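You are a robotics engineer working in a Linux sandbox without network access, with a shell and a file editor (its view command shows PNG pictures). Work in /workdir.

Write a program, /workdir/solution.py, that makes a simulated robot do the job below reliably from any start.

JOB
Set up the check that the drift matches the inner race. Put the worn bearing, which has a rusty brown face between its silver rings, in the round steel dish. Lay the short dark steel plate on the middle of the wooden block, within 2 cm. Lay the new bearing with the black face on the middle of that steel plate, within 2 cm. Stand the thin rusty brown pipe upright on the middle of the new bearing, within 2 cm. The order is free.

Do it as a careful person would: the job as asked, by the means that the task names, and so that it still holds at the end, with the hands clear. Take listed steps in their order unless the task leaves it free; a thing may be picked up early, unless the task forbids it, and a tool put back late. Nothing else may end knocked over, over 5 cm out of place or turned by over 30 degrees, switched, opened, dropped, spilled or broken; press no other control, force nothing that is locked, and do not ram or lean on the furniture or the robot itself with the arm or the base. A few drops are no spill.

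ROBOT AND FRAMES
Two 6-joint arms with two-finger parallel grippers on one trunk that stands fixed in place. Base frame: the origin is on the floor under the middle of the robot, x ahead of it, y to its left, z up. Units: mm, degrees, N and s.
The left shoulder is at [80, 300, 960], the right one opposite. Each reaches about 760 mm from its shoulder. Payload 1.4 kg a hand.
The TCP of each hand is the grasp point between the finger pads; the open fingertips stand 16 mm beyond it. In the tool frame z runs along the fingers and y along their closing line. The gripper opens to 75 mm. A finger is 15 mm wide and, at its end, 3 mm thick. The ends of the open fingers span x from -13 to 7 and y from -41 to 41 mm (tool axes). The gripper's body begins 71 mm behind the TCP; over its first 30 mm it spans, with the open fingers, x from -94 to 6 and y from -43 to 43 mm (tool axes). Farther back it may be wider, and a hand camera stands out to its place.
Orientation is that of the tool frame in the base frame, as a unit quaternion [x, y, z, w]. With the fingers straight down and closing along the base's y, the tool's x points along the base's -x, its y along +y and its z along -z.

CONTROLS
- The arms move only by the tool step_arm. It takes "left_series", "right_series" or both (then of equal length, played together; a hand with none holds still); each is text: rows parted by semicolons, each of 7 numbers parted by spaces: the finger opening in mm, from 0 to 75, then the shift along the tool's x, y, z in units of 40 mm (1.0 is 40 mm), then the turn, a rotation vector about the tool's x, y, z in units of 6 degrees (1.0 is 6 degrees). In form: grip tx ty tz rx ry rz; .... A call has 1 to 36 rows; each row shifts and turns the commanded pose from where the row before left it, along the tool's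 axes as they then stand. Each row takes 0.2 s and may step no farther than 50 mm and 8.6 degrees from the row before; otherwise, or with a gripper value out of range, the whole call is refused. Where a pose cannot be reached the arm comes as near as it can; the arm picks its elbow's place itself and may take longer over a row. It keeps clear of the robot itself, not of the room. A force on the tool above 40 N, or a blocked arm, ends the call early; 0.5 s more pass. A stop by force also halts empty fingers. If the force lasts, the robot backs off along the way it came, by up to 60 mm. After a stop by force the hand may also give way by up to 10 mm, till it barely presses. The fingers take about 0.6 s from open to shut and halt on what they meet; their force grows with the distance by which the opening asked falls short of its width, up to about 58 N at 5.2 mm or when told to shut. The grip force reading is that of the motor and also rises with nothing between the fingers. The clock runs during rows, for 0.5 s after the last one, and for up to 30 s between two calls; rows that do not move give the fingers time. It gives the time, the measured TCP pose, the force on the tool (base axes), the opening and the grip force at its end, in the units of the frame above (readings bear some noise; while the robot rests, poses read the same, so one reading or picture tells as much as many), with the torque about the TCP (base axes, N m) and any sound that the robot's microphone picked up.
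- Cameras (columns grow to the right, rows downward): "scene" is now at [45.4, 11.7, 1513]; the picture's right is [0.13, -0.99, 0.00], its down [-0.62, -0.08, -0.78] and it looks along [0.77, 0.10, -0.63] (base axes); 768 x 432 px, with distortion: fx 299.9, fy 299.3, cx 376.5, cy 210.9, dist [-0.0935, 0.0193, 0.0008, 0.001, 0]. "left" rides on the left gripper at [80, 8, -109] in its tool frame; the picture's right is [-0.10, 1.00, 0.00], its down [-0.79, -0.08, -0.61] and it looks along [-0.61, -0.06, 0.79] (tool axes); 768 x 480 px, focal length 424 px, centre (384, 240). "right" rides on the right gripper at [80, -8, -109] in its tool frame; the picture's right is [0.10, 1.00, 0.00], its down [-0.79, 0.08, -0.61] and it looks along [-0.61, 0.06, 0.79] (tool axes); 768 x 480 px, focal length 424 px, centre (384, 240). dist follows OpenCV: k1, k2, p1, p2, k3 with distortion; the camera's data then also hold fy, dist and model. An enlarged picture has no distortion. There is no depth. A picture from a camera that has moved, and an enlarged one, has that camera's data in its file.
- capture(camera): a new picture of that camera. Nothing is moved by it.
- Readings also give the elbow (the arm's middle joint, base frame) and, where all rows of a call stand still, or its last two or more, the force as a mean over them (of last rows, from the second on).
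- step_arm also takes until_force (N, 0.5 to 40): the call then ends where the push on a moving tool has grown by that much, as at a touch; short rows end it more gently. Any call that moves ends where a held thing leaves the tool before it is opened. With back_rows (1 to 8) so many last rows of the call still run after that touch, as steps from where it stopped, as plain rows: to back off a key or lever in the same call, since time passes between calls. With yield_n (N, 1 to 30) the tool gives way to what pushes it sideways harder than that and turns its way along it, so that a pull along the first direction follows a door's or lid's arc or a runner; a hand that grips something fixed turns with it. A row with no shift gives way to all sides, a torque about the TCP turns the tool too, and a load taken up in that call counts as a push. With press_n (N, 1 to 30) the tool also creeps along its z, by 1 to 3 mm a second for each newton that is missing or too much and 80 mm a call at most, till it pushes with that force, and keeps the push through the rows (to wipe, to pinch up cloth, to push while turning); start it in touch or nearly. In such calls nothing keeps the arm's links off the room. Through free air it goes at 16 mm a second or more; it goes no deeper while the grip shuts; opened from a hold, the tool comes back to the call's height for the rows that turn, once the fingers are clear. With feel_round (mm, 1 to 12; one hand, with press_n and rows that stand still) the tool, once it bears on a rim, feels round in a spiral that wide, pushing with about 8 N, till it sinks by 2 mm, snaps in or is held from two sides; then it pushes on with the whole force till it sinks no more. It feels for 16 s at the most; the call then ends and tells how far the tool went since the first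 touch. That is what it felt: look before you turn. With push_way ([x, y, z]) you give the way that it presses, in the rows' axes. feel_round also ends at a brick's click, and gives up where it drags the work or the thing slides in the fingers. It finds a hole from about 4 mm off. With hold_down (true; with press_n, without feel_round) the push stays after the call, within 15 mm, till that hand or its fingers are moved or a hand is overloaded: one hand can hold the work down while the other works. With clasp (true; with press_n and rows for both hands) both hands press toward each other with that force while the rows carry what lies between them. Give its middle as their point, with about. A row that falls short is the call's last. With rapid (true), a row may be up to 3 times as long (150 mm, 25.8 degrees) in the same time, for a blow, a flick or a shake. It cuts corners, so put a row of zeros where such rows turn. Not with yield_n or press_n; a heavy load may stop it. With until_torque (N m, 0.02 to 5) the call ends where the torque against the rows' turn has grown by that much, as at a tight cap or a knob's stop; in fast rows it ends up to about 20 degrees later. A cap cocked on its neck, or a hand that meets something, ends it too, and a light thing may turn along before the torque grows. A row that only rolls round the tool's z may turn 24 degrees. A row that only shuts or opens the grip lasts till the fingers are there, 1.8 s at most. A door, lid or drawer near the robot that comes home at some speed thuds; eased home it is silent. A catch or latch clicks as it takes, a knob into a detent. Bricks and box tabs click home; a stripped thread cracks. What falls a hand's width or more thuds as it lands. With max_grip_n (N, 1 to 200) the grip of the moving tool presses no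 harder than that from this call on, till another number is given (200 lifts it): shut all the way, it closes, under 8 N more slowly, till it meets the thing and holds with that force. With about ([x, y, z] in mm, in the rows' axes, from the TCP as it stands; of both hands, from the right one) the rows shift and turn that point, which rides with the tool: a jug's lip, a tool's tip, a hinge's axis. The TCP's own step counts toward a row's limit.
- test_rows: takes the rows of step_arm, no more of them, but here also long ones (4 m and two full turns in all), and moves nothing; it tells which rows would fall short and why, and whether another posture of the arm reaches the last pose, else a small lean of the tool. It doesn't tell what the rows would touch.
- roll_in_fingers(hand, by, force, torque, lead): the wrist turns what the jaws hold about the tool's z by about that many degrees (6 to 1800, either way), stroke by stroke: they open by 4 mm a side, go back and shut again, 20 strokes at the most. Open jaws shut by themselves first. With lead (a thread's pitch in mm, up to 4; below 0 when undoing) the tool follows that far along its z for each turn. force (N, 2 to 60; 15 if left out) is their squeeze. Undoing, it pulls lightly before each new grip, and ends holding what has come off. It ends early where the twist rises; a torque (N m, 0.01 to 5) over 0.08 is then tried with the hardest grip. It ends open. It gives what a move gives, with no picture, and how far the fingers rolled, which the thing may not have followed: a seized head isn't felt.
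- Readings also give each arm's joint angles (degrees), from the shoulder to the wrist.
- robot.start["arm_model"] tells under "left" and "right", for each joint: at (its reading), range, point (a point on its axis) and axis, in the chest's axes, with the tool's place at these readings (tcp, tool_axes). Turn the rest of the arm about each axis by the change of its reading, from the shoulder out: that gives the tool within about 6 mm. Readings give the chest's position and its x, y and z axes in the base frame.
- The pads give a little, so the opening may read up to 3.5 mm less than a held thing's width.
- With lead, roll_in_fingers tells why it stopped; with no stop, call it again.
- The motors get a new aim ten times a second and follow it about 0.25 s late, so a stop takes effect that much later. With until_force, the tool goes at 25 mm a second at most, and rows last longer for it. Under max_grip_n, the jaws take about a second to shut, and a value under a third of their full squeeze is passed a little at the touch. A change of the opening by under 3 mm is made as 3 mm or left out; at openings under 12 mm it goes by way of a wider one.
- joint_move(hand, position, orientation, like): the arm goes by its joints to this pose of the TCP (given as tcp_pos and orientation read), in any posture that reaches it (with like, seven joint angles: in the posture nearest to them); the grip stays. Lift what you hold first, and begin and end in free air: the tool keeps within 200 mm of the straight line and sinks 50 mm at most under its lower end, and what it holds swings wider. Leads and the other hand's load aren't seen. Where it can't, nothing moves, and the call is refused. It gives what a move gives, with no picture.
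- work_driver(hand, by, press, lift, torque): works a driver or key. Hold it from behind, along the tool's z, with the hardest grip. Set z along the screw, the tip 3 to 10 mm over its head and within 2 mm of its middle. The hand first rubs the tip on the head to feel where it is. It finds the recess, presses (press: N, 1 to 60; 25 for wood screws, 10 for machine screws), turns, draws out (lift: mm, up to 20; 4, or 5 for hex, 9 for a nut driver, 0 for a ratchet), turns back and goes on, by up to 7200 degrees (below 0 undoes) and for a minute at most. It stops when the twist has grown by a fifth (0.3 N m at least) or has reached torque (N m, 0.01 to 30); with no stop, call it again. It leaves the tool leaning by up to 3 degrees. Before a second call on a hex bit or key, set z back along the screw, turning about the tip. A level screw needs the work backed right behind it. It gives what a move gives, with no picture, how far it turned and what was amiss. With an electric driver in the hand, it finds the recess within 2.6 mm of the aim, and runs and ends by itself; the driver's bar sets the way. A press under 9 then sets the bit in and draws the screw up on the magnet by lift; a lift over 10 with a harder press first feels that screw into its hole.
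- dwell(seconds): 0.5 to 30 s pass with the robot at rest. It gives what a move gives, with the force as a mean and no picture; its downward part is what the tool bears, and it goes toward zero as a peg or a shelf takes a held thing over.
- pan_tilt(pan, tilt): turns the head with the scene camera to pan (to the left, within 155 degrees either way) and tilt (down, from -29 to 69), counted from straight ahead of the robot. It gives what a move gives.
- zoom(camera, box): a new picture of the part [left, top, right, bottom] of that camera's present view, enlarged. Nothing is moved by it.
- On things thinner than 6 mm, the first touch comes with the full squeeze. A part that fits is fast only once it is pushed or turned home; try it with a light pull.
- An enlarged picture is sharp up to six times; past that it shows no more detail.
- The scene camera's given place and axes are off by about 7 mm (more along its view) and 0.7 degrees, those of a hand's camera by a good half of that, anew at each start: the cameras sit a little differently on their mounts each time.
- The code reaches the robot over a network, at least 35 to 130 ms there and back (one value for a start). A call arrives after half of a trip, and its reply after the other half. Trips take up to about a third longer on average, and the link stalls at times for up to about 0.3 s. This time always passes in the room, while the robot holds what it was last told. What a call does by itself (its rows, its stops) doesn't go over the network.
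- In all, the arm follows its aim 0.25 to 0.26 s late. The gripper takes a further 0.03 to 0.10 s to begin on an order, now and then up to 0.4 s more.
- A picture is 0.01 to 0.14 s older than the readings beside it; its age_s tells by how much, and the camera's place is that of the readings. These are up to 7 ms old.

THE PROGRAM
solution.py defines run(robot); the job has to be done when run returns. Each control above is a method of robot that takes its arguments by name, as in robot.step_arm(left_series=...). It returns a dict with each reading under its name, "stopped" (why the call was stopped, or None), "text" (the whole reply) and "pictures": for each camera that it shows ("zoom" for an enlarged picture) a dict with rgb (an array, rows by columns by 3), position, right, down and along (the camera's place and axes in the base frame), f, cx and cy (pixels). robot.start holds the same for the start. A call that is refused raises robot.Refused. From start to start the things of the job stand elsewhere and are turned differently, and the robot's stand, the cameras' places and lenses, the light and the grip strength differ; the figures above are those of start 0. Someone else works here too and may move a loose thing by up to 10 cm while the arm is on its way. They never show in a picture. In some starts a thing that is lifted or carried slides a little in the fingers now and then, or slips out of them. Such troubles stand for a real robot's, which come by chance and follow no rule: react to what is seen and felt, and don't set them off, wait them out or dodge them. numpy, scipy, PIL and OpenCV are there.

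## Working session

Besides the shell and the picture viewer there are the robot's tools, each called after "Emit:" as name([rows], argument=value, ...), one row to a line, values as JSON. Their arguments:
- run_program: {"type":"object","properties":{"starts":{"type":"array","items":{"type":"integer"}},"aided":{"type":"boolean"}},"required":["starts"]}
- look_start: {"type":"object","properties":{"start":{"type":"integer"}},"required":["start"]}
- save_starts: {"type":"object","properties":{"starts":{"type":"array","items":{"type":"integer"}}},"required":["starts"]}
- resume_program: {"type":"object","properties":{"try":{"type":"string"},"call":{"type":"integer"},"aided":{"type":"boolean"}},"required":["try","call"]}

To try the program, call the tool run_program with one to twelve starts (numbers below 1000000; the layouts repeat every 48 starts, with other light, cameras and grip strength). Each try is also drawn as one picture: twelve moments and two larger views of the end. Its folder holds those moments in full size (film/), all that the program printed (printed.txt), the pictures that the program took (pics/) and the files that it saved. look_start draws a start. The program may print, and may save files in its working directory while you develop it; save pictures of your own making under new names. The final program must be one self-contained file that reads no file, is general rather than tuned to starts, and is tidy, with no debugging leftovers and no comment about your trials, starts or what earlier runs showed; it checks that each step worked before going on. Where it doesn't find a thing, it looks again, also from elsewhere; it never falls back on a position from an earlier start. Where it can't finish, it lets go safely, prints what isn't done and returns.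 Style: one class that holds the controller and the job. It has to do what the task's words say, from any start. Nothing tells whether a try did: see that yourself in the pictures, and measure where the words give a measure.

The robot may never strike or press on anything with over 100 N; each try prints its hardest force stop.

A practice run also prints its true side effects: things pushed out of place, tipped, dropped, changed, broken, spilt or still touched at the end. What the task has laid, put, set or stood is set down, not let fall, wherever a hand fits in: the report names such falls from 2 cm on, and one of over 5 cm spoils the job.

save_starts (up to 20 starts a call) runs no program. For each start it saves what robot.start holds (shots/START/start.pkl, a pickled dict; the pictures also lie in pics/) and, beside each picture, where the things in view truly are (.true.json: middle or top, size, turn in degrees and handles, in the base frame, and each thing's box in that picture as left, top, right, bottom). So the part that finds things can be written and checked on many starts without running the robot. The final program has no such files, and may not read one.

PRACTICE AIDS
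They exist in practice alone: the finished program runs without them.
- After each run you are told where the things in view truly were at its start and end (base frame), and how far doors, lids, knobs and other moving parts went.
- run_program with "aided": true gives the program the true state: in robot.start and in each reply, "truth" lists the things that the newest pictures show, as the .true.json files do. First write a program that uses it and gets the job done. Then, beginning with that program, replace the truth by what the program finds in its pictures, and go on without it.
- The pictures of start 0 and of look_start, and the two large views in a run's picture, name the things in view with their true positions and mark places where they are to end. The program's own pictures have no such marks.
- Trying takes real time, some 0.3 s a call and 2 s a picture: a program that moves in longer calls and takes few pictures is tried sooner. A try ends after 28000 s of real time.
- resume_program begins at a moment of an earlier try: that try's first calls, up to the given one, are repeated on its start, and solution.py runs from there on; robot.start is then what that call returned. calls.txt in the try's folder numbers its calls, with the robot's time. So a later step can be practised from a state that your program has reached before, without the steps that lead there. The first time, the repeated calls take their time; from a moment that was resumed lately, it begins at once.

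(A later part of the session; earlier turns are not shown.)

```bash
cd /workdir && cat src/b_vision.py src/c_hand.py
```

```text
    # ---------------------------------------------------------------- pictures

    @staticmethod
    def edge_map(tone):
        """Per pixel, how clear an edge is there, times the cosine and sine of twice its angle."""
        across, down = (cv2.Sobel(tone, -1, *order, scale=1 / 8).reshape(*tone.shape[:2], -1)
                        for order in ((1, 0), (0, 1)))
        edges = np.dstack([(across ** 2 - down ** 2).mean(2), (2 * across * down).mean(2)])
        strength = np.sqrt((across ** 2 + down ** 2).mean(2))[..., None]
        return edges / ((strength + 1e-6) * (strength + 0.035))

    def view_of(self, picture):
        """A picture with its camera and its edges; the edges of rust aren't fooled by shadows."""
        axes = np.stack([picture["right"], picture["down"], picture["along"]], 1)
        rgb = np.asarray(picture["rgb"], np.float32)
        edges = self.edge_map(np.log(cv2.GaussianBlur(rgb, (0, 0), 0.7) + 25))
        redness = np.log(cv2.GaussianBlur(rgb, (0, 0), 1) + 8) @ np.float32([2, -1, -1])
        return SimpleNamespace(
            pose=self.pose(Rotation.from_matrix(axes).as_matrix(), picture["position"]), rgb=rgb,
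            f=picture["f"], centre=np.array([picture["cx"], picture["cy"]]), edges=edges,
            rust=0.5 * edges + 0.7 * self.edge_map(redness), blurred={},
            seen=np.ones(rgb.shape[:2], np.float32))

    @staticmethod
    def pixels(view, points):
        """Where points, in the camera's axes, lie in its picture."""
        return view.f * points[..., :2] / np.maximum(points[..., 2:], 1) + view.centre

    @staticmethod
    def sample(image, pixels):
        """The image's values at pixels (m, n, 2); zero outside it."""
        return cv2.remap(image, pixels.astype(np.float32), None, cv2.INTER_LINEAR)

    @staticmethod
    @cache
    def outline(name):
        """Points on a thing's edges: place, direction, and the normals of the two faces there."""
        rows = []
        x, y, z = np.eye(3)

        def line(start, end, first, second):
            start, way = np.array(start, float), np.subtract(end, start)
            count = 2 + int(np.linalg.norm(way) / 9)
            rows.extend((start + way * (i + 0.5) / count, way / count, first, second)
                        for i in range(count))

        def circle(radius, height, face, wall):
            count = 16 + int(radius / 3)
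            for t in np.arange(count) * 2 * np.pi / count:
                out = x * np.cos(t) + y * np.sin(t)
                rows.append((radius * out + height * z, np.cross(z, out) * 2 * np.pi * radius / count,
                             face * z, wall * out))

        if name == "finger":
            for edge in FINGER_EDGES:
                for start, end in zip(edge, edge[1:]):
                    line(start, end, x, -z)
        elif name == "bench":
            for depth in (0, BENCH_THICK):
                line((0, -240, -depth), (0, 240, -depth), -x, z)
        elif name in BOXES:
            for turn, one, two in product(range(3), (-1, 1), (-1, 1)):
                way, first, second = np.roll(np.eye(3), turn, 0) * [[1], [one], [two]]
                line((first + second - way) * HALF[name], (first + second + way) * HALF[name],
                     first, second)
        elif name == "dish":
            circle(74, 21, 1, 0)
            circle(68, -19, 0, -1)
            circle(66, -21, 0, 1)
        elif name == "pipe":
            for side, radius in ((-1, 12), (1, 14)):
                line((0, 12 * side, -67.5), (0, 12 * side, 60), x, x)
                line((0, 12.3 * side, 61), (0, 14 * side, 66.5), x, x)
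                circle(radius, 67.5 * side, side, 1)
                circle(8.5, 67.5 * side, side, 0)
        else:
            for radius in (8.6, 11.7, 17.2, 19.8):
                circle(radius, 6, 1, 0)
            circle(20, -6, 0, 1)
        return np.array(rows).transpose(1, 0, 2)

    def mask(self, view, points, border=5):
        """Leave out the part of a picture that a body covers, given by points in the camera's axes."""
        corners = cv2.convexHull(self.pixels(view, points).clip(-5000, 5000).astype(np.int32))
        cv2.fillConvexPoly(view.seen, corners, 0)
        cv2.polylines(view.seen, [corners], True, 0, border)
        view.blurred.clear()

    def edges_in(self, view, name, poses):
        """For poses of a thing in the camera's axes: its edges' ends in pixels, and which show."""
        eye = -np.einsum("mi,mij->mj", poses[:, :3, 3], poses[:, :3, :3])
        if name in ROUND:
            spin = self.turn("Z", self.heading(eye))
            poses, eye = poses @ self.pose(spin), np.einsum("mi,mij->mj", eye, spin)
        places, ways, *normals = self.outline(name)
        facing = np.maximum(*[eye @ normal.T - (places * normal).sum(1) for normal in normals]) > 0
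        poses = poses.astype(np.float32)
        starts, ends = (self.pixels(view, self.apply(poses, (places + side * ways).astype("f")))
                        for side in (-0.5, 0.5))
        return starts, ends, facing

    def match(self, view, name, poses, blur=0):
        """For poses of a thing in the camera's axes: pixels of outline on edges, and in view."""
        kind = (name == "pipe", blur)
        if kind not in view.blurred:
            edges = (view.rust if name == "pipe" else view.edges) * view.seen[..., None]
            edges = cv2.GaussianBlur(edges, (0, 0), blur) * (1 + 0.6 * blur) if blur else edges
            view.blurred[kind] = np.dstack([edges, view.seen]).astype(np.float32)
        starts, ends, facing = self.edges_in(view, name, poses)
        found = self.sample(view.blurred[kind], (starts + ends) / 2)
        right, down = np.moveaxis(ends - starts, -1, 0)
        length = np.hypot(right, down) + 1e-6
        along = (found[..., 0] * (down ** 2 - right ** 2) - 2 * found[..., 1] * right * down) / length
        return (along * facing).sum(1), (length * found[..., 2] * facing).sum(1)

    def clearness(self, view, name, poses, blur=0):
        """The share, about 0 to 0.8, of a thing's outline that shows at poses in the map."""
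        on_edges, in_view = self.match(view, name, np.linalg.inv(view.pose) @ poses, blur)
        return on_edges / (in_view + 60)

    def search(self, score, spread, blurs, count=200):
        """The step, of about the given spread, that scores best as the picture is sharpened."""
        spread = np.asarray(spread, float)
        middle, scatter = np.zeros(len(spread)), np.eye(len(spread))
        for blur in np.repeat(blurs, 3):
            tries = self.random.multivariate_normal(middle, scatter, count)
            tries[0] = middle
            merit = score(tries * spread, blur) - 0.002 * (tries ** 2 * (spread > 0)).sum(1)
            best = tries[np.argsort(-merit)[:count // 10]]
            scatter = 0.2 * scatter + 0.8 * (best - middle).T @ (best - middle) / len(best)
            middle = best[:len(best) // 2].mean(0)
        return middle * spread

    # ---------------------------------------------------------------- the hand cameras

    def hand_view(self, arm):
        """A picture from the hand, placed by its own fingers, which are then masked out."""
        view = self.view_of(self.robot.capture(camera=arm.hand)["pictures"][arm.hand])
        gap = self.now[arm.hand + "_finger_gap"]
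        if not arm.held and len(arm.mount_errors) < 5:
            fingers = [self.pose(np.diag([1, side, 1]), (0, side * gap / 2, 0)) for side in (-1, 1)]

            def score(steps, blur):
                tool = np.linalg.inv(self.pose(place=steps) @ arm.mount)
                on_edges, in_view = np.sum([self.match(view, "finger", tool @ finger, blur)
                                            for finger in fingers], 0)
                return on_edges / in_view

            arm.mount_errors.append(self.search(score, (4, 4, 4), (8, 4, 2, 1, 0)))
        view.mount = self.pose(place=np.median(arm.mount_errors, 0)) @ arm.mount
        view.pose = self.true_pose(arm) @ view.mount
        fingers = self.hand_points(gap)[0]
        body = np.array(list(product((8, -94), (-75, 75), (-64, -72))))
        for part in (fingers[fingers[:, 1] > 0], fingers[fingers[:, 1] < 0], body):
            self.mask(view, self.apply(np.linalg.inv(view.mount), part))
        return view

    def locate(self, arm, view, target, doubt):
        """Correct the hand's place in the map from its picture of the target.

        All things near by are fitted together; the map may be stretched a little about the target."""
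        names = [name for name in self.things
                 if np.linalg.norm(self.place(name) - view.pose[:3, 3]) < 350 or name == target]
        pivot = self.place(target)

        def score(steps, blur):
            into_camera, total = np.linalg.inv(self.nudged(view.pose, steps[:, :6], pivot)), 0
            for name in names:
                stretch = self.pose(place=steps[:, 6:] * (self.place(name) - pivot))
                on_edges, in_view = self.match(view, name, into_camera @ stretch @ self.things[name],
                                               blur)
                total = total + (1 if name == target else 0.4) * on_edges / (in_view + 150)
            return total

        spread = (*(doubt * np.array([12, 12, 8, 2.5, 2.5, 2.5])), 0.015, 0.012, 0)
        blurs = (8, 5, 3, 2, 1, 0, 0) if doubt > 0.5 else (4, 2, 1, 0, 0)
        steps = np.array([self.search(score, spread, blurs, 250) for _ in range(3)])
        view.pose = self.nudged(view.pose, steps[np.argmax(score(steps, 0)), :6], pivot)
        seen = self.refine(view, target, self.things[target], 2)
        clear = self.clearness(view, target, seen[None])[0]
        if clear > CLEAR:
            self.seen_at(arm, view.pose @ np.linalg.inv(view.mount))
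            self.things[target] = seen
        self.note("located", arm, view, target, clear)
        if clear <= CLEAR:
            raise RuntimeError(f"the {target} isn't where it was")

    def see_hold(self, arm, view):
        """Check that the hand still holds its thing, measure how, and mask it in the picture."""
        self.check_grip(arm)
        into_camera, middle = np.linalg.inv(view.mount), arm.hold[:3, 3]

        def score(steps, blur):
            on_edges, in_view = self.match(view, arm.held,
                                           into_camera @ self.nudged(arm.hold, steps, middle), blur)
            return on_edges / (in_view + 100)

        steps = np.array([self.search(score, SLIDE[arm.held], (6, 3, 1.5, 0, 0))
                          for _ in range(3)])
        clear = score(steps, 0)
        self.note("hold", arm, view, steps[np.argmax(clear)], clear.max())
        if clear.max() > 0.25:
            arm.hold = self.nudged(arm.hold, steps[np.argmax(clear)], middle)
        self.mask(view, self.apply(into_camera @ arm.hold, self.hull(arm.held) * 1.05))
```

```bash
cd /workdir && cat src/d_scene.py src/e_plan.py
```

```text
    # ---------------------------------------------------------------- the scene camera

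    def aim_head(self, pan):
        self.now = self.robot.pan_tilt(pan=pan, tilt=HEAD_TILT)
        self.scene = self.robot.capture(camera="scene")["pictures"]["scene"]

    def scene_view(self, middle, half):
        """An enlarged picture of the box with that middle and those half sizes."""
        camera = self.scene
        corners = middle + np.array(list(product((-1, 1), repeat=3))) * half - camera["position"]
        lens = np.array([[camera["f"], 0, camera["cx"]], [0, camera["fy"], camera["cy"]], [0, 0, 1]])
        local = corners @ np.transpose([camera["right"], camera["down"], camera["along"]])
        pixels = cv2.projectPoints(local, np.zeros(3), np.zeros(3), lens,
                                   np.array(camera["dist"], float))[0][:, 0]
        pixels = np.clip(pixels, 0, camera["rgb"].shape[1::-1])
        box = [*np.floor(pixels.min(0)), *np.ceil(pixels.max(0))]
        reply = self.robot.zoom(camera="scene", box=[int(side) for side in box])
        view = self.view_of(reply["pictures"]["zoom"])
        view.middle, view.bench = middle[1], self.bench_colour
        return view

    def resting(self, name, x, y, yaw, upright=False, floor=None):
        """Poses of a thing at rest there, on the bench or on the things that can bear it."""
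        x, y, yaw = np.broadcast_arrays(x, y, yaw)
        if floor is None:
            floor = np.full(x.shape, BENCH)
            for other in NAMES[:NAMES.index(name)]:
                if other in self.things and {name, other} != set(BEARINGS):
                    level = self.place(other)[2]
                    points = np.stack([x, y, np.full(x.shape, level)], -1)
                    if other == "dish":
                        over = np.linalg.norm(points - self.place(other), axis=-1) < 70
                    else:
                        over = self.distance(other, points) < 0
                    top = BENCH + DISH_FLOOR if other == "dish" else level + HALF[other][2]
                    floor = np.where(over, np.maximum(floor, top), floor)
        lying = name == "pipe" and not upright
        tilt, height = (89, HALF[name][0] + 1) if lying else (0, HALF[name][2])
        height = np.broadcast_to(floor + height, x.shape)
        return self.pose(self.turn("ZY", yaw, tilt), np.stack([x, y, height], -1))

    def at_rest(self, name, pose):
        """The resting pose that a thing comes to from about this one."""
        upright = name != "pipe" or abs(pose[2, 2]) > 0.7
        return self.resting(name, *pose[:2, 3], self.heading(pose[:3, 0 if upright else 2]), upright)

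    def colour(self, view, name, poses):
        """How red and how bright a thing's face is at these poses, beside the bench."""
        if name in BOXES:
            face = np.array(list(product((-0.85, -0.6, 0.6, 0.85), (-0.8, 0.8), (1,)))) * HALF[name]
        elif name == "pipe":
            face = np.outer(np.linspace(-55, 55, 13), (0, 0, 1))
        else:
            face = np.array([(14.5 * np.cos(t), 14.5 * np.sin(t), 6) for t in np.arange(24) / 3.82])
        pixels = self.pixels(view, self.apply(np.linalg.inv(view.pose) @ poses, face))
        red, green, _ = np.log((self.sample(view.rgb, pixels) + 5) / view.bench).T
        return np.median(red - green, 0), np.median(green, 0)

    def merit(self, view, name, poses, blur):
        """How well poses of a thing fit a picture: by its outline and by its colour."""
        merit = self.clearness(view, name, poses, blur)
        if name in COLOURS:
            for value, (low, high) in zip(self.colour(view, name, poses), COLOURS[name]):
                merit = merit - np.clip(3 * np.maximum(low - value, value - high), 0, 0.3)
        return merit

    def refine(self, view, name, pose, doubt=5):
        """The resting pose near this one whose outline fits a picture best."""
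        def score(steps, blur):
            return self.clearness(view, name, self.nudged(pose, steps, pose[:3, 3]), blur)

        long = name in BOXES or pose[2, 2] < 0.5
        step = self.search(score, (doubt, doubt, 0, 0, 0, doubt * long), (3, 1.5, 0), 100)
        return self.nudged(pose, step, pose[:3, 3])

    def judge(self, view, name, pose):
        """The merit of a refined pose (0 where mapped things are in its way), and that pose."""
        pose = self.refine(view, name, pose)
        sight = view.pose[:3, 3] - pose[:3, 3]
        sight = np.outer(np.arange(25, 90, 5), sight / np.linalg.norm(sight)) + pose[:3, 3]
        body = np.vstack([self.apply(pose, self.hull(name)), pose[:3, 3]])
        for other in self.things.keys() - {name}:
            hidden = other == "block" and self.distance(other, sight).min() < -3
            if hidden or self.distance(other, body).min() < -4:
                return 0, pose
        return self.merit(view, name, pose[None], 0)[0], pose

    def hunt(self, view, name):
        """The likeliest poses of a thing in a picture of the bench, each with its merit."""
        yaws = {"block": range(0, 180, 15), "plate": range(0, 180, 12), "pipe": range(0, 180, 9)}
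        step = 4 if name in BEARINGS else 7
        x, y = self.grid(np.arange(self.edge + 8, min(FAR_SIDE, self.edge + 330), step),
                         view.middle + np.arange(-TILE + 20, TILE - 20, step))
        sets = [self.resting(name, x, y, yaw) for yaw in yaws.get(name, (0,))]
        if name == "pipe":
            sets.append(self.resting(name, x, y, 0, upright=True))
        merits = np.concatenate([self.merit(view, name, poses, 3) for poses in sets])
        poses, found = np.concatenate(sets), []
        for _ in range(5):
            best = poses[np.argmax(merits)]
            merits[np.linalg.norm(poses[:, :3, 3] - best[:3, 3], axis=1) < 18] = -1
            found.append(self.judge(view, name, best))
        return found

    def find_edge(self, tiles):
        """Find where the bench begins, and its colour."""
        places = np.arange(NEAR_SIDE, FAR_SIDE - 150, 1.0)
        merit = sum(self.clearness(view, "bench", self.pose(place=np.outer(places, (1, 0, 0))
                                                            + (0, view.middle, BENCH)), 1)
                    for view in tiles)
        self.edge = places[np.argmax(merit)]
        self.bench_colour = np.mean([self.bench_in(view) for view in tiles], 0)
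        for view in tiles:
            view.bench = self.bench_colour

    def bench_in(self, view):
        """The bench's colour in a picture."""
        points = np.transpose(self.grid(self.edge + np.arange(20, 220, 10),
                                        view.middle + np.arange(-240, 240, 10), [BENCH]))
        pixels = self.pixels(view, self.apply(np.linalg.inv(view.pose), points))[None]
        return np.median(self.sample(view.rgb, pixels)[self.sample(view.seen, pixels) > 0.9], 0) + 5

    def unexplained(self, view, name, before):
        """A picture without the edges of mapped things, and without what lay on this one."""
        view = SimpleNamespace(**{**vars(view), "seen": view.seen.copy(), "blurred": {}})
        into_camera = np.linalg.inv(view.pose)
        for other, pose in self.things.items():
            starts, ends, facing = self.edges_in(view, other, (into_camera @ pose)[None])
            lines = np.stack([starts[facing], ends[facing]], 1).clip(-5000, 5000)
            cv2.polylines(view.seen, lines.round().astype(np.int32), False, 0, 3)
        for other in NAMES[NAMES.index(name) + 1:]:
            if other in before and other != "dish":
                self.mask(view, self.apply(into_camera @ before[other], self.hull(other)), 1)
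        return view

    def find(self, views, name, before):
        """Put a thing on the map if these pictures show it; before is the last map."""
        views = [self.unexplained(view, name, before) for view in views]
        found = [pair for view in views for pair in self.hunt(view, name)]
        if name in before:
            again = [self.judge(view, name, self.at_rest(name, before[name])) for view in views]
            found += [(merit + 0.04, pose) for merit, pose in again]
        merit, pose = max(found, key=lambda pair: pair[0])
        pose = self.at_rest(name, pose)
        if name == "pipe":
            close = self.scene_view(pose[:3, 3], np.abs(pose[:3, 2]) * 55 + 35)
            ends = [pose] if pose[2, 2] > 0.5 else [pose, pose @ self.pose(self.turn("X", 180))]
            merit, pose = max((self.judge(close, name, end) for end in ends), key=lambda pair: pair[0])
        self.note("found", name, merit, pose)
        if merit > FOUND:
            self.things[name] = self.at_rest(name, pose)

    def survey(self):
        """Map the bench anew; look from elsewhere for what the scene camera doesn't show."""
        for arm in self.arms:
            self.park(arm)
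        before, self.things = self.things, {}
        tiles = [self.scene_view(np.array([(NEAR_SIDE + FAR_SIDE) / 2, y, BENCH]),
                                 ((FAR_SIDE - NEAR_SIDE) / 2, TILE, 0)) for y in (-200, 240)]
        if self.edge is None:
            self.find_edge(tiles)
        for name in self.missing():
            self.find(tiles, name, before)
        self.note("survey", tiles)

    def missing(self):
        held = [arm.held for arm in self.arms]
        return [name for name in NAMES if name not in self.things and name not in held]

    # ---------------------------------------------------------------- planning

    def room(self, arm, poses, opening, leave_out=(), bench=False):
        """The least distance from the hand, and what it holds, to the mapped things.

        The fingers and their load may touch the things in leave_out, and the bench unless it is
        asked for; the rest of the hand may touch nothing."""
        fingers, rest = self.hand_points(opening)
        if arm.held:
            fingers = np.vstack([fingers, self.apply(arm.hold, self.hull(arm.held))])
        fingers, rest = self.apply(poses, fingers), self.apply(poses, rest)
        gaps = [rest[..., 2] - BENCH] + ([fingers[..., 2] - BENCH] if bench else [])
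        for name in self.things:
            gaps.append(self.distance(name, rest))
            if name not in leave_out:
                gaps.append(self.distance(name, fingers))
        return np.concatenate(gaps, -1).min(-1)

    def rate(self, arm, poses, opening, leave_out, margin):
        """Joints for tool poses that are come down to from above, and a cost (inf: no way)."""
        joints, spare = self.inverse(arm, poses)
        cost = np.full(len(poses), np.inf)
        ok = spare > 2 * margin
        if ok.any():
            room = np.min([self.room(arm, self.true_pose(arm, joints[ok] - lift * SHOULDER),
                                     opening, leave_out) for lift in (0, 2)], 0)
            cost[ok] = np.where(room < margin - 3, np.inf,
                                np.maximum(0, 18 - room) ** 2 / 15
                                + np.maximum(0, 22 - spare[ok]) ** 2 / 40
                                + np.abs(joints[ok, 4] - 90) / 30 + np.abs(joints[ok, 5]) / 60)
        return joints, cost

    @staticmethod
    def opening_for(name):
        return 2 * (HALF[name][1] + (10 if name == "pipe" else PLAY))

    def holds(self, name):
        """The ways to hold a thing, as its poses in the tool's axes, and a cost for each."""
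        if name == "pipe":
            heading, lean, along = self.grid((0, 180), range(-40, 41, 10), (0, -32))
        elif name == "plate":
            heading, lean, along = self.grid((0, 180), range(12, 52, 3), (-14, 0, 14))
        else:
            heading, lean, along = self.grid([0], range(15, 52, 3), [0])
        thing = self.resting(name, 0.0, 0.0, 0.0, floor=0)
        axes = self.tool_axes(heading, lean)
        tools = self.pose(axes, np.outer(along, (1, 0, 0)) - axes @ PINCH)
        tips = self.apply(tools, np.array([(6, 0, 16), (-9, 0, 15)]))
        tools[:, 2, 3] += (4 if name == "pipe" else 1.5) - tips[..., 2].min(1)
        return np.linalg.inv(tools) @ thing, np.abs(along) / HALF[name][0] * (1 if name == "pipe" else 10) + np.abs(lean) / 25

    def alike(self, name, pose, free_yaw=False):
        """Poses that do as well as this one, or nearly, for the fingers; and a cost for each."""
        if name == "pipe" and pose[2, 2] < 0.5:
            spin = np.array([-12.0, -6, 0, 6, 12])
            return pose @ self.pose(self.turn("Z", spin)), spin ** 2 / 50
        if name == "plate" and not free_yaw:
            yaw, aside = self.grid((-8, 0, 8), (-3, 0, 3))
            return (pose @ self.pose(self.turn("Z", yaw), np.outer(aside, (0, 1, 0))),
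                    np.abs(yaw) / 2 + np.abs(aside))
        yaw = np.arange(0, 360, 10)
        return pose @ self.pose(self.turn("Z", yaw)), np.zeros(len(yaw))

    def goals(self, name):
        """The poses at which a thing may be set down for the job, and a cost for each."""
        x, y, _ = self.place(GOAL[name])
        shifts = [(0, 0), (-20, 0), (-14, 14), (-14, -14)] if name == "worn" else [(0, 0)]
        poses = [self.alike(name, self.resting(name, x + dx, y + dy, 0.0, upright=True), True)[0]
                 for dx, dy in shifts]
        poses = np.concatenate(poses)
        return poses, np.linalg.norm(poses[:, :2, 3] - (x, y), axis=1) / 6

    def reach(self, arm, name, choices, holds, leave_out, margin=2.5):
        """Tool poses, joints and costs for each choice of a thing's pose and each hold."""
        poses, extra = choices
        tools = (poses[:, None] @ np.linalg.inv(holds)).reshape(-1, 4, 4)
        joints, cost = self.rate(arm, tools, self.opening_for(name), leave_out, margin)
        cost = cost.reshape(len(poses), -1) + extra[:, None]
        if name == "pipe" and poses[0, 2, 2] > 0.5:
            # The hand's camera has to look down on the pipe's foot, with room to spare below it.
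            foot = self.apply(np.linalg.inv(arm.mount) @ holds, -np.diag(HALF[name])[2:])[:, 0]
            in_sight = (-0.48 < foot[:, 1] / foot[:, 2]) & (foot[:, 1] < 0)
            cost += np.where(in_sight, 20 * np.abs(holds[:, 2, 2] + 0.55), np.inf)
        return tools, joints, cost

    def free_spots(self, name, near):
        """Resting poses on the bench, well clear of its edge and of the other things."""
        yaws = {"pipe": range(0, 360, 20), "plate": range(0, 180, 20)}.get(name, [0])
        x, y, yaw = self.grid(self.edge + np.array([50, 85, 120, 155]), range(-350, 351, 50), yaws)
        spots = self.resting(name, x, y, yaw, floor=BENCH)
        points = self.apply(spots, self.hull(name))
        free = points[..., 0].min(1) > self.edge + 25
        for other in self.things.keys() - {name}:
            free &= self.distance(other, points).min(1) > 25
            free &= np.linalg.norm(spots[:, :2, 3] - self.place(other)[:2], axis=1) > HALF[other][1]
        spots = spots[free]
        nearest = np.argsort(np.linalg.norm(spots[:, :3, 3] - near, axis=1))
        return spots[nearest[:150]]

    def plan(self, name):
        """A thing's next move: its cost, the arm, the hold, where to and onto what.

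        Where no one hold serves both ends, the move is to a free spot, for a new hold."""
        holds, effort = self.holds(name)

        def costs(choices, leave_out):
            return np.array([self.reach(arm, name, choices, holds, leave_out)[2] for arm in self.arms])

        goals = self.goals(name)
        take = costs(self.alike(name, self.things[name]), self.under(name)).min(1) + effort
        give = costs(goals, self.may_touch(name, GOAL[name])).min(1)
        hand, hold = np.unravel_index(np.argmin(take + give), take.shape)
        move = SimpleNamespace(name=name, cost=(take + give).min(), arm=self.arms[hand],
                               hold=holds[hold], goals=goals, onto=GOAL[name])
        if move.cost > 30 and np.isfinite(take).any() and np.isfinite(give).any():
            spots = self.free_spots(name, self.place(name))
            choices = [self.alike(name, spot) for spot in spots]
            between = costs([np.concatenate(part) for part in zip(*choices)], (name,))
            between = between.reshape(len(self.arms), len(spots), -1, len(holds)).min(2)
            onward = (between + (give + effort)[:, None]).min((0, 2))
            detour = 10 + np.linalg.norm(spots[:, :3, 3] - self.place(name), axis=1) / 40
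            total = take[:, None] + between + (onward + detour)[:, None]
            hand, spot, hold = np.unravel_index(np.argmin(total), total.shape)
            if total.min() < move.cost:
                move = SimpleNamespace(name=name, cost=total.min(), arm=self.arms[hand],
                                       hold=holds[hold], goals=choices[spot], onto=None)
        return move

    def choose(self, arm, name, choices, hold, leave_out):
        """The tool's pose and the joints for the best of a thing's poses, with this hold."""
        tools, joints, cost = self.reach(arm, name, choices, hold[None], leave_out, margin=0.5)
        cost = cost[:, 0] + np.abs(joints - self.joints(arm)).sum(1) / 100
        if not np.isfinite(cost).any():
            raise RuntimeError(f"the {arm.hand} hand has no way to go on with the {name}")
        return tools[np.argmin(cost)], joints[np.argmin(cost)]

    @staticmethod
    def may_touch(name, onto):
        """What the fingers may come close to as they set a thing down."""
        return (name,) if onto in (None, "dish") else (name, onto)

    def under(self, name):
        """A thing, and the things that it lies on."""
        foot = self.place(name) - (0, 0, np.abs(self.things[name][2, :3]) @ HALF[name] + 2)
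        return (name, *(other for other in self.things if self.distance(other, foot) < 0))

    def view_joints(self, arm, joints, back, up):
        """Joints that draw the hand back from a pose and raise it, for its camera to look."""
        tool = self.true_pose(arm, joints)
        behind = tool[:3, 0] * 0.6 - tool[:3, 2] * 0.8
        behind[2] = 0
        tool[:3, 3] += back * behind / np.linalg.norm(behind)
        for height in (up, up / 2, 0):
            higher, spare = self.inverse(arm, self.pose(place=(0, 0, height)) @ tool[None])
            if spare[0] > 3:
                joints = higher[0]
                break
        return self.raised(arm, joints, up - height)
```

```bash
cd /workdir && cat src/f_job.py src/z_dev.py; cat lab.py feas.py ed.py lg.sh mk.sh
```

```text
    # ---------------------------------------------------------------- handling

    def gripping(self, arm):
        return -5 < self.now[arm.hand + "_finger_gap"] - 2 * HALF[arm.held][1] < 3

    def check_grip(self, arm):
        if not self.gripping(arm):
            raise RuntimeError(f"the {arm.held} isn't in the {arm.hand} hand")

    def sight(self, arm, target=None, doubt=0):
        """Look from the hand: check its hold, and find the hand's place beside the target."""
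        view = self.hand_view(arm)
        if arm.held:
            self.see_hold(arm, view)
        if target:
            self.locate(arm, view, target, doubt)

    def look_out(self, arm):
        """Hold a hand high before the block, and find that hand's place in the map."""
        toward = self.place("block") - arm.points[0]
        heading, reach = self.heading(toward), np.linalg.norm(toward[:2])
        place = arm.points[0] + toward * min(reach - 90, 500) / reach
        place[2] = BENCH + 130
        joints, _ = self.inverse(arm, self.pose(self.tool_axes([heading], 28), place))
        self.travel(arm, joints[0])
        self.sight(arm, "block", 1.3)
        arm.sighted = True

    def hover(self, arm, joints, height):
        above = self.raised(arm, joints, height)
        self.settle(arm, self.true_pose(arm, above), (1.5, 1.5, 4), 4)

    def pick(self, arm, name, hold):
        """Take a thing up with this hold."""
        def choose():
            return self.choose(arm, name, self.alike(name, self.things[name]), hold, self.under(name))

        arm.opening = self.opening_for(name)
        self.travel(arm, self.view_joints(arm, choose()[1], 45, 65))
        self.sight(arm, name, 0.8)
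        self.travel(arm, self.raised(arm, choose()[1], 40), 12)
        self.hover(arm, choose()[1], 32)
        self.sight(arm, name, 0.3)
        tool, joints = choose()
        self.hover(arm, joints, 24)
        self.lift(arm, 0.8 * (tool - self.true_pose(arm))[2, 3], 5)
        self.settle(arm, tool, (2, 2, 1.5))
        self.note("closing", arm, tool)
        self.grip(arm, 0)
        arm.held, arm.hold = name, hold.copy()
        arm.hold[::2, 3] = (np.linalg.inv(self.true_pose(arm)) @ self.things.pop(name))[::2, 3]
        self.check_grip(arm)
        self.rise(arm, 25)
        self.sight(arm)

    def touch_down(self, arm, level):
        """Lower the tool to a level, or until the hand is held up."""
        lag = 0
        while lag < 18 and (gap := self.true_pose(arm)[2, 3] - level) > 1.5:
            asked = min(gap, 20) + 3
            gone = -self.lift(arm, -asked, 4)
            lag += asked - gone
            self.note("touch", arm, asked, gone, level)

    def let_go(self, arm):
        """Open the fingers and take the hand away."""
        self.check_grip(arm)
        name, arm.held = arm.held, None
        self.things[name] = self.at_rest(name, self.true_pose(arm) @ arm.hold)
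        self.grip(arm, self.opening_for(name))
        self.note("released", arm, name)
        if name == "pipe" and self.things[name][2, 2] > 0.5:
            self.grip(arm, 75)
            back = self.true_pose(arm) @ self.pose(place=np.outer(np.linspace(0, -70, 8), (0, 0, 1)))
            self.follow(arm, self.inverse(arm, back)[0], 7)
        self.rise(arm, 35)

    def put(self, arm, goals, onto):
        """Set the held thing down at one of the goals, on the thing named or on the bench."""
        def choose():
            return self.choose(arm, arm.held, self.goals(arm.held) if onto else goals, arm.hold,
                               self.may_touch(arm.held, onto))

        standing = onto == "new"
        anchor = "block" if onto in ("plate", "new") else onto
        if onto:
            self.travel(arm, self.view_joints(arm, choose()[1], *((90, 20) if standing else (55, 50))))
            self.sight(arm, anchor, 1 if standing else 0.8)
        self.travel(arm, self.raised(arm, choose()[1], 35), 15)
        for allowed in (4, 5, 6, 8):
            self.hover(arm, choose()[1], 22)
            if onto != "dish":
                self.sight(arm, onto if standing else anchor, 0.3)
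            tool, joints = choose()
            self.hover(arm, joints, 14)
            self.note("hover", arm, tool)
            self.touch_down(arm, tool[2, 3] - (0 if anchor == "block" else 4))
            if not standing or self.stands_true(arm, allowed):
                return self.let_go(arm)
            self.rise(arm, 25)
        raise RuntimeError("the pipe wouldn't stand true")

    def stands_true(self, arm, allowed):
        """Whether the held pipe is seen to stand upright on the middle of the new bearing."""
        self.sight(arm, "new", 0.25)
        pipe = self.true_pose(arm) @ arm.hold
        foot = pipe[:3, 3] - HALF["pipe"][2] * pipe[:3, 2] - self.place("new") - (0, 0, HALF["new"][2])
        self.note("stands", arm, foot, pipe)
        return np.linalg.norm(foot) < allowed and np.linalg.norm(pipe[:2, 2]) < allowed / 90

    def put_aside(self, arm):
        """Lay the held thing on a free spot of the bench."""
        spots = self.free_spots(arm.held, self.true_pose(arm)[:3, 3])
        choices = [self.alike(arm.held, spot) for spot in spots]
        self.put(arm, [np.concatenate(part) for part in zip(*choices)], None)

    # ---------------------------------------------------------------- the job

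    def off_middle(self, name):
        """How far a thing lies from the middle of what it is to lie on (inf: not on it)."""
        if name not in self.things or GOAL[name] not in self.things:
            return np.inf
        if abs(self.goals(name)[0][0, 2, 3] - self.place(name)[2]) > 1:
            return np.inf
        return np.linalg.norm((self.place(name) - self.place(GOAL[name]))[:2])

    def undone(self):
        return [name for name in GOAL if self.off_middle(name) > (50 if name == "worn" else 13)]

    def recover(self):
        """After a mishap: open a hand that has lost its hold, and raise the hands."""
        for arm in self.arms:
            if arm.held and not self.gripping(arm):
                arm.held = None
                self.grip(arm, max(55, min(75, self.now[arm.hand + "_finger_gap"] + 12)))
            if np.abs(self.joints(arm) - PARK).max() > 8:
                self.rise(arm, 35)

    def next_move(self):
        """Map the bench and make the next move; return whether there was one to make."""
        self.survey()
        for arm in self.arms:
            if not arm.sighted:
                self.look_out(arm)
                self.park(arm)
            if arm.held:
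                self.note("still holding", arm.held)
                arm.tries += 1
                if arm.tries < 3 and arm.onto in self.things and arm.onto not in self.undone():
                    self.put(arm, None, arm.onto)
                else:
                    self.put_aside(arm)
                return True
        undone = self.undone()
        ready = [name for name in undone if GOAL[name] not in undone and name in self.things]
        moves = [self.plan(name) for name in ready if name != "pipe" or len(ready) == 1]
        move = min(moves, key=lambda move: move.cost, default=None)
        if move is None or not np.isfinite(move.cost):
            return False
        self.note("move", move)
        move.arm.onto, move.arm.tries = move.onto, 0
        self.pick(move.arm, move.name, move.hold)
        self.put(move.arm, move.goals, move.onto)
        return True

    def run(self):
        for arm in self.arms:
            self.lift(arm, 50, 15)
            self.park(arm)
        self.aim_head(0)
        for _ in range(14):
            try:
                if not self.next_move():
                    break
            except (RuntimeError, self.robot.Refused) as trouble:
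                print(trouble)
                self.recover()
        print("not done:", self.undone())


import pickle, time, traceback
np.set_printoptions(precision=1, suppress=True, linewidth=200)
TN={'worn bearing':'worn','new bearing':'new','short press plate':'plate','hardwood block':'block','steel drift pipe':'pipe','steel parts dish':'dish'}
def draw(J,im,view,name,P,col=(0,255,0)):
    eye=-P[:3,3]@P[:3,:3]
    if name in ROUND:
        sp=J.turn('Z',J.heading(eye)); P=P@J.pose(sp); eye=eye@sp
    pl,w,*ns=J.outline(name); f=np.maximum(*[eye@n.T-(pl*n).sum(1) for n in ns])>0
    for a,b in zip(J.pixels(view,J.apply(P,pl-.15*w))[f],J.pixels(view,J.apply(P,pl+.15*w))[f]):
        if np.abs(a).max()<3000 and np.abs(b).max()<3000: cv2.line(im,tuple(np.int32(a*16)),tuple(np.int32(b*16)),col,1,cv2.LINE_AA,4)
class Spy:
    def __init__(s,robot): s.r=robot; s.start=robot.start; s.Refused=robot.Refused; s.n=0; s.truth={}
    def __getattr__(s,k):
        def f(**kw):
            s.n+=1; r=getattr(s.r,k)(**kw)
            for a in r.get('truth') or []:
                if a['name'] in TN and 'centre' in a: s.truth[TN[a['name']]]=(s.n,np.array(a['centre']),a['yaw'],a['tilt'])
            return r
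        return f
class Dev(DriftCheck):
    def __init__(s,robot):
        s.f=open('log.txt','w'); s.k=0; s.recs=[]; super().__init__(Spy(robot))
    def log(s,*a): print('%3d %5.1f'%(s.robot.n,s.now['clock']),*a,file=s.f,flush=True)
    def tr(s,n):
        t=s.robot.truth.get(n)
        return '' if t is None or s.robot.n-t[0]>1 else 'TRUE %s y%.0f t%.1f'%t[1:]
    def save(s,view,tag,extra=(),skip=None):
        im=(view.rgb*(.7+.3*view.seen[...,None])).astype(np.uint8)
        for n,P in s.things.items():
            if n!=skip: draw(s,im,view,n,np.linalg.inv(view.pose)@P)
        for n,P in extra: draw(s,im,view,n,P,(0,255,255))
        s.k+=1; cv2.imwrite('d%03d_%s.jpg'%(s.robot.n,tag),im[:,:,::-1])
    def note(s,what,*a):
        rv=lambda R: Rotation.from_matrix(R).as_rotvec(degrees=True)
        if what=='found': s.fm=getattr(s,'fm',{}); s.fm[a[0]]=a[1]
        elif what=='survey':
            s.log('survey edge',s.edge,' '.join('%s %.2f %s'%(n,s.fm.get(n,0),s.place(n).round().astype(int) if n in s.things else 'MISSING') for n in NAMES))
            for i,v in enumerate(a[0]): s.save(v,'survey%d'%i)
        elif what=='located':
            arm,view,t,c=a; s.log('  located',t,'%.2f'%c,'tw',rv(arm.twist),'sh',arm.shift,'q',s.joints(arm).round().astype(int))
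            s.save(view,'loc_'+t,[(arm.held,np.linalg.inv(view.mount)@arm.hold)] if arm.held else (),arm.held)
        elif what=='hold':
            arm,view,st,c=a; H=s.nudged(arm.hold,st,arm.hold[:3,3]); s.log('  hold',arm.held,'%.2f'%c,'step',st,'at',H[:3,3],'gap',s.now[arm.hand+'_finger_gap'],s.tr(arm.held))
            s.save(view,'hold_'+arm.held,[(arm.held,np.linalg.inv(view.mount)@H)],arm.held)
        elif what in('closing','hover'):
            arm,tool=a; P=s.true_pose(arm); s.log(' ',what,'err',(P-tool)[:3,3],rv(P[:3,:3]@tool[:3,:3].T),'F',s.now[arm.hand+'_contact_force'],'q',s.joints(arm).round().astype(int))
        elif what=='touch':
            arm=a[0]; P=s.true_pose(arm)@arm.hold; s.log('  touch asked %.0f gone %.1f above %.1f'%(a[1],a[2],s.true_pose(arm)[2,3]-a[3]),'thing',P[:3,3],'z',P[:2,2]*57.3,'Fz',s.now[arm.hand+'_contact_force'][2])
        elif what=='released':
            arm=a[0]; P=s.true_pose(arm)@arm.hold; s.log(' ',what,'thing',P[:3,3],'z',P[:3,2]*57.3,'F',s.now[arm.hand+'_contact_force'])
        elif what=='stands':
            arm,foot,P=a; s.log('  stands foot',foot,'tilt',P[:2,2]*57.3,'q',s.joints(arm).round().astype(int),s.tr('pipe'),s.tr('new'))
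        elif what=='move':
            m=a[0]; s.log('MOVE',m.name,m.arm.hand,'%.0f'%m.cost,'onto',m.onto,m.goals[0][0,:3,3])
        else: s.log(what,*a)
def run(robot):
    J=Dev(robot); t=time.time()
    import builtins
    global print
    print=lambda *a,**k: builtins.print(*a,**k) if k else (builtins.print(*a),J.log('PRINT',*a))
    try: J.run()
    except Exception: J.log(traceback.format_exc()); builtins.print(traceback.format_exc()[-600:])
    J.log('end real %.0f'%(time.time()-t))
import numpy as np,cv2,pickle,glob,types,time
from data import *
np.set_printoptions(precision=1,suppress=True,linewidth=170)
import os
SRC=''.join(open(f).read() for f in sorted(glob.glob('/workdir/src/[a-f]_*.py')))
exec(compile(SRC,'sol','exec'))
def make(start):
    return DriftCheck(types.SimpleNamespace(start=start))
def draw(J,im,view,name,cam_pose,col=(0,255,0),k=1):
    P=cam_pose.copy(); eye=-P[:3,3]@P[:3,:3]
    if name in ROUND:
        sp=J.turn('Z',J.heading(eye)); P=P@J.pose(sp); eye=eye@sp
    pl,w,*ns=J.outline(name); f=np.maximum(*[eye@n.T-(pl*n).sum(1) for n in ns])>0
    for a,b in zip(J.pixels(view,J.apply(P,pl-.2*w))[f],J.pixels(view,J.apply(P,pl+.2*w))[f]):
        if np.abs(a).max()<5000: cv2.line(im,tuple(np.int32(((a+.5)*k-.5)*16)),tuple(np.int32(((b+.5)*k-.5)*16)),col,1,cv2.LINE_AA,4)
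def toolpose(st,h): return DriftCheck.pose(Rotation.from_quat(st[h+'_orientation']).as_matrix(),st[h+'_tcp_pos'])
import json
TN={'worn bearing':'worn','new bearing':'new','short press plate':'plate','hardwood block':'block','steel drift pipe':'pipe','steel parts dish':'dish'}
def layout(s):
    out={}
    for f in sorted(glob.glob(f'/workdir/shots/{s}/pics/*.true.json')):
        t=json.load(open(f)); t=t if isinstance(t,list) else t.get('things',t)
        for a in t:
            if a['name'] in TN and 'centre' in a: out[TN[a['name']]]=DriftCheck.pose(DriftCheck.turn('ZX',a['yaw'],a['tilt']),a['centre'])
    return out
def pic(path):
    d=json.load(open(path+'.json')); d['rgb']=cv2.imread(path+'.png')[:,:,::-1].copy(); return d
from lab import *
import sys
def desc(J,n,m):
    if not np.isfinite(m.cost): return '%s:NONE'%n
    a=m.arm
    t,q,co=J.reach(a,n,J.alike(n,J.things[n]),m.hold[None],J.under(n)); i=np.argmin(co)
    ln=np.degrees(np.arccos(-t[i,2,2])); r=J.room(a,t[i][None],J.opening_for(n),J.under(n))[0]
    G=m.goals[0]; x=''
    if n=='pipe' and m.onto:
        t2,q2,co=J.reach(a,n,m.goals,m.hold[None],J.may_touch(n,m.onto)); k=np.argmin(co)
        x=' slope%.0f hd%.0f q%s'%(np.degrees(np.arcsin(t2[k,2,2])),J.heading(t2[k,:3,2]),q2[k].round().astype(int))
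    return '%s:%s%.0f L%.0f r%.0f e%.0f%s'%(n[:2],a.hand[0],m.cost,ln,r,q[i,2],x if m.onto else ' VIA(%.0f,%.0f,%.0f)'%(G[0,0,3]-J.edge,G[0,1,3],J.heading(G[0,:3,2 if n=='pipe' else 0])))
def setup(s):
    s0=pickle.load(open('shots/%d/start.pkl'%s,'rb')); J=make(s0); T=layout(s); J.scene=s0['pictures']['scene']
    P=T['pipe']; T['pipe']=J.resting('pipe',P[0,3],P[1,3],J.heading(P[:3,2]),floor=BENCH); J.things=T; J.edge=P[0,3]-47
    return J
if __name__=='__main__':
  for s in (map(int,sys.argv[2:]) if sys.argv[2:] else range(48)):
    J=setup(s); out=[]; t0=time.time()
    for n in ('plate','new','worn','pipe'):
        for k in range(3):
            if n not in sys.argv[1]: J.things[n]=J.goals(n)[0][0]; break
            m=J.plan(n); out.append(desc(J,n,m))
            if not np.isfinite(m.cost): J.things[n]=J.goals(n)[0][0]; break
            t,q,co=J.reach(m.arm,n,m.goals,m.hold[None],J.may_touch(n,m.onto)); G=m.goals[0][np.argmin(co)]
            J.things[n]=G if m.onto else J.resting(n,G[0,3],G[1,3],J.heading(G[:3,2 if n=='pipe' else 0]),floor=BENCH)
            if m.onto: break
    print(s,' | '.join(out),'%.0fs'%(time.time()-t0),flush=True)
def sub(path,old,new,n=1):
    path='/workdir/src/'+path if '/' not in path else path
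    s=open(path).read(); assert s.count(old)>=1,(path,old); open(path,'w').write(s.replace(old,new,n))
def cut(path,a,b,new=''):
    path='/workdir/src/'+path
    s=open(path).read(); i=s.index(a); j=s.index(b,i) if b else len(s); open(path,'w').write(s[:i]+new+s[j:])
#!/bin/sh
# lg.sh run from to
awk -v a=${2:-0} -v b=${3:-9999} '$1+0>=a && $1+0<=b' runs/$1/log.txt | sed -E 's/^ *([0-9]+) +[0-9.]+ +/\1 /; s/ +/ /g; s/\[ /[/g; s/\.\]/]/g; s/\. / /g' | cut -c1-170
cd /workdir && cat src/[a-f]_*.py src/z_dev.py > solution.py && python3 -m pyflakes solution.py 2>/dev/null; python3 -c "import solution"
```

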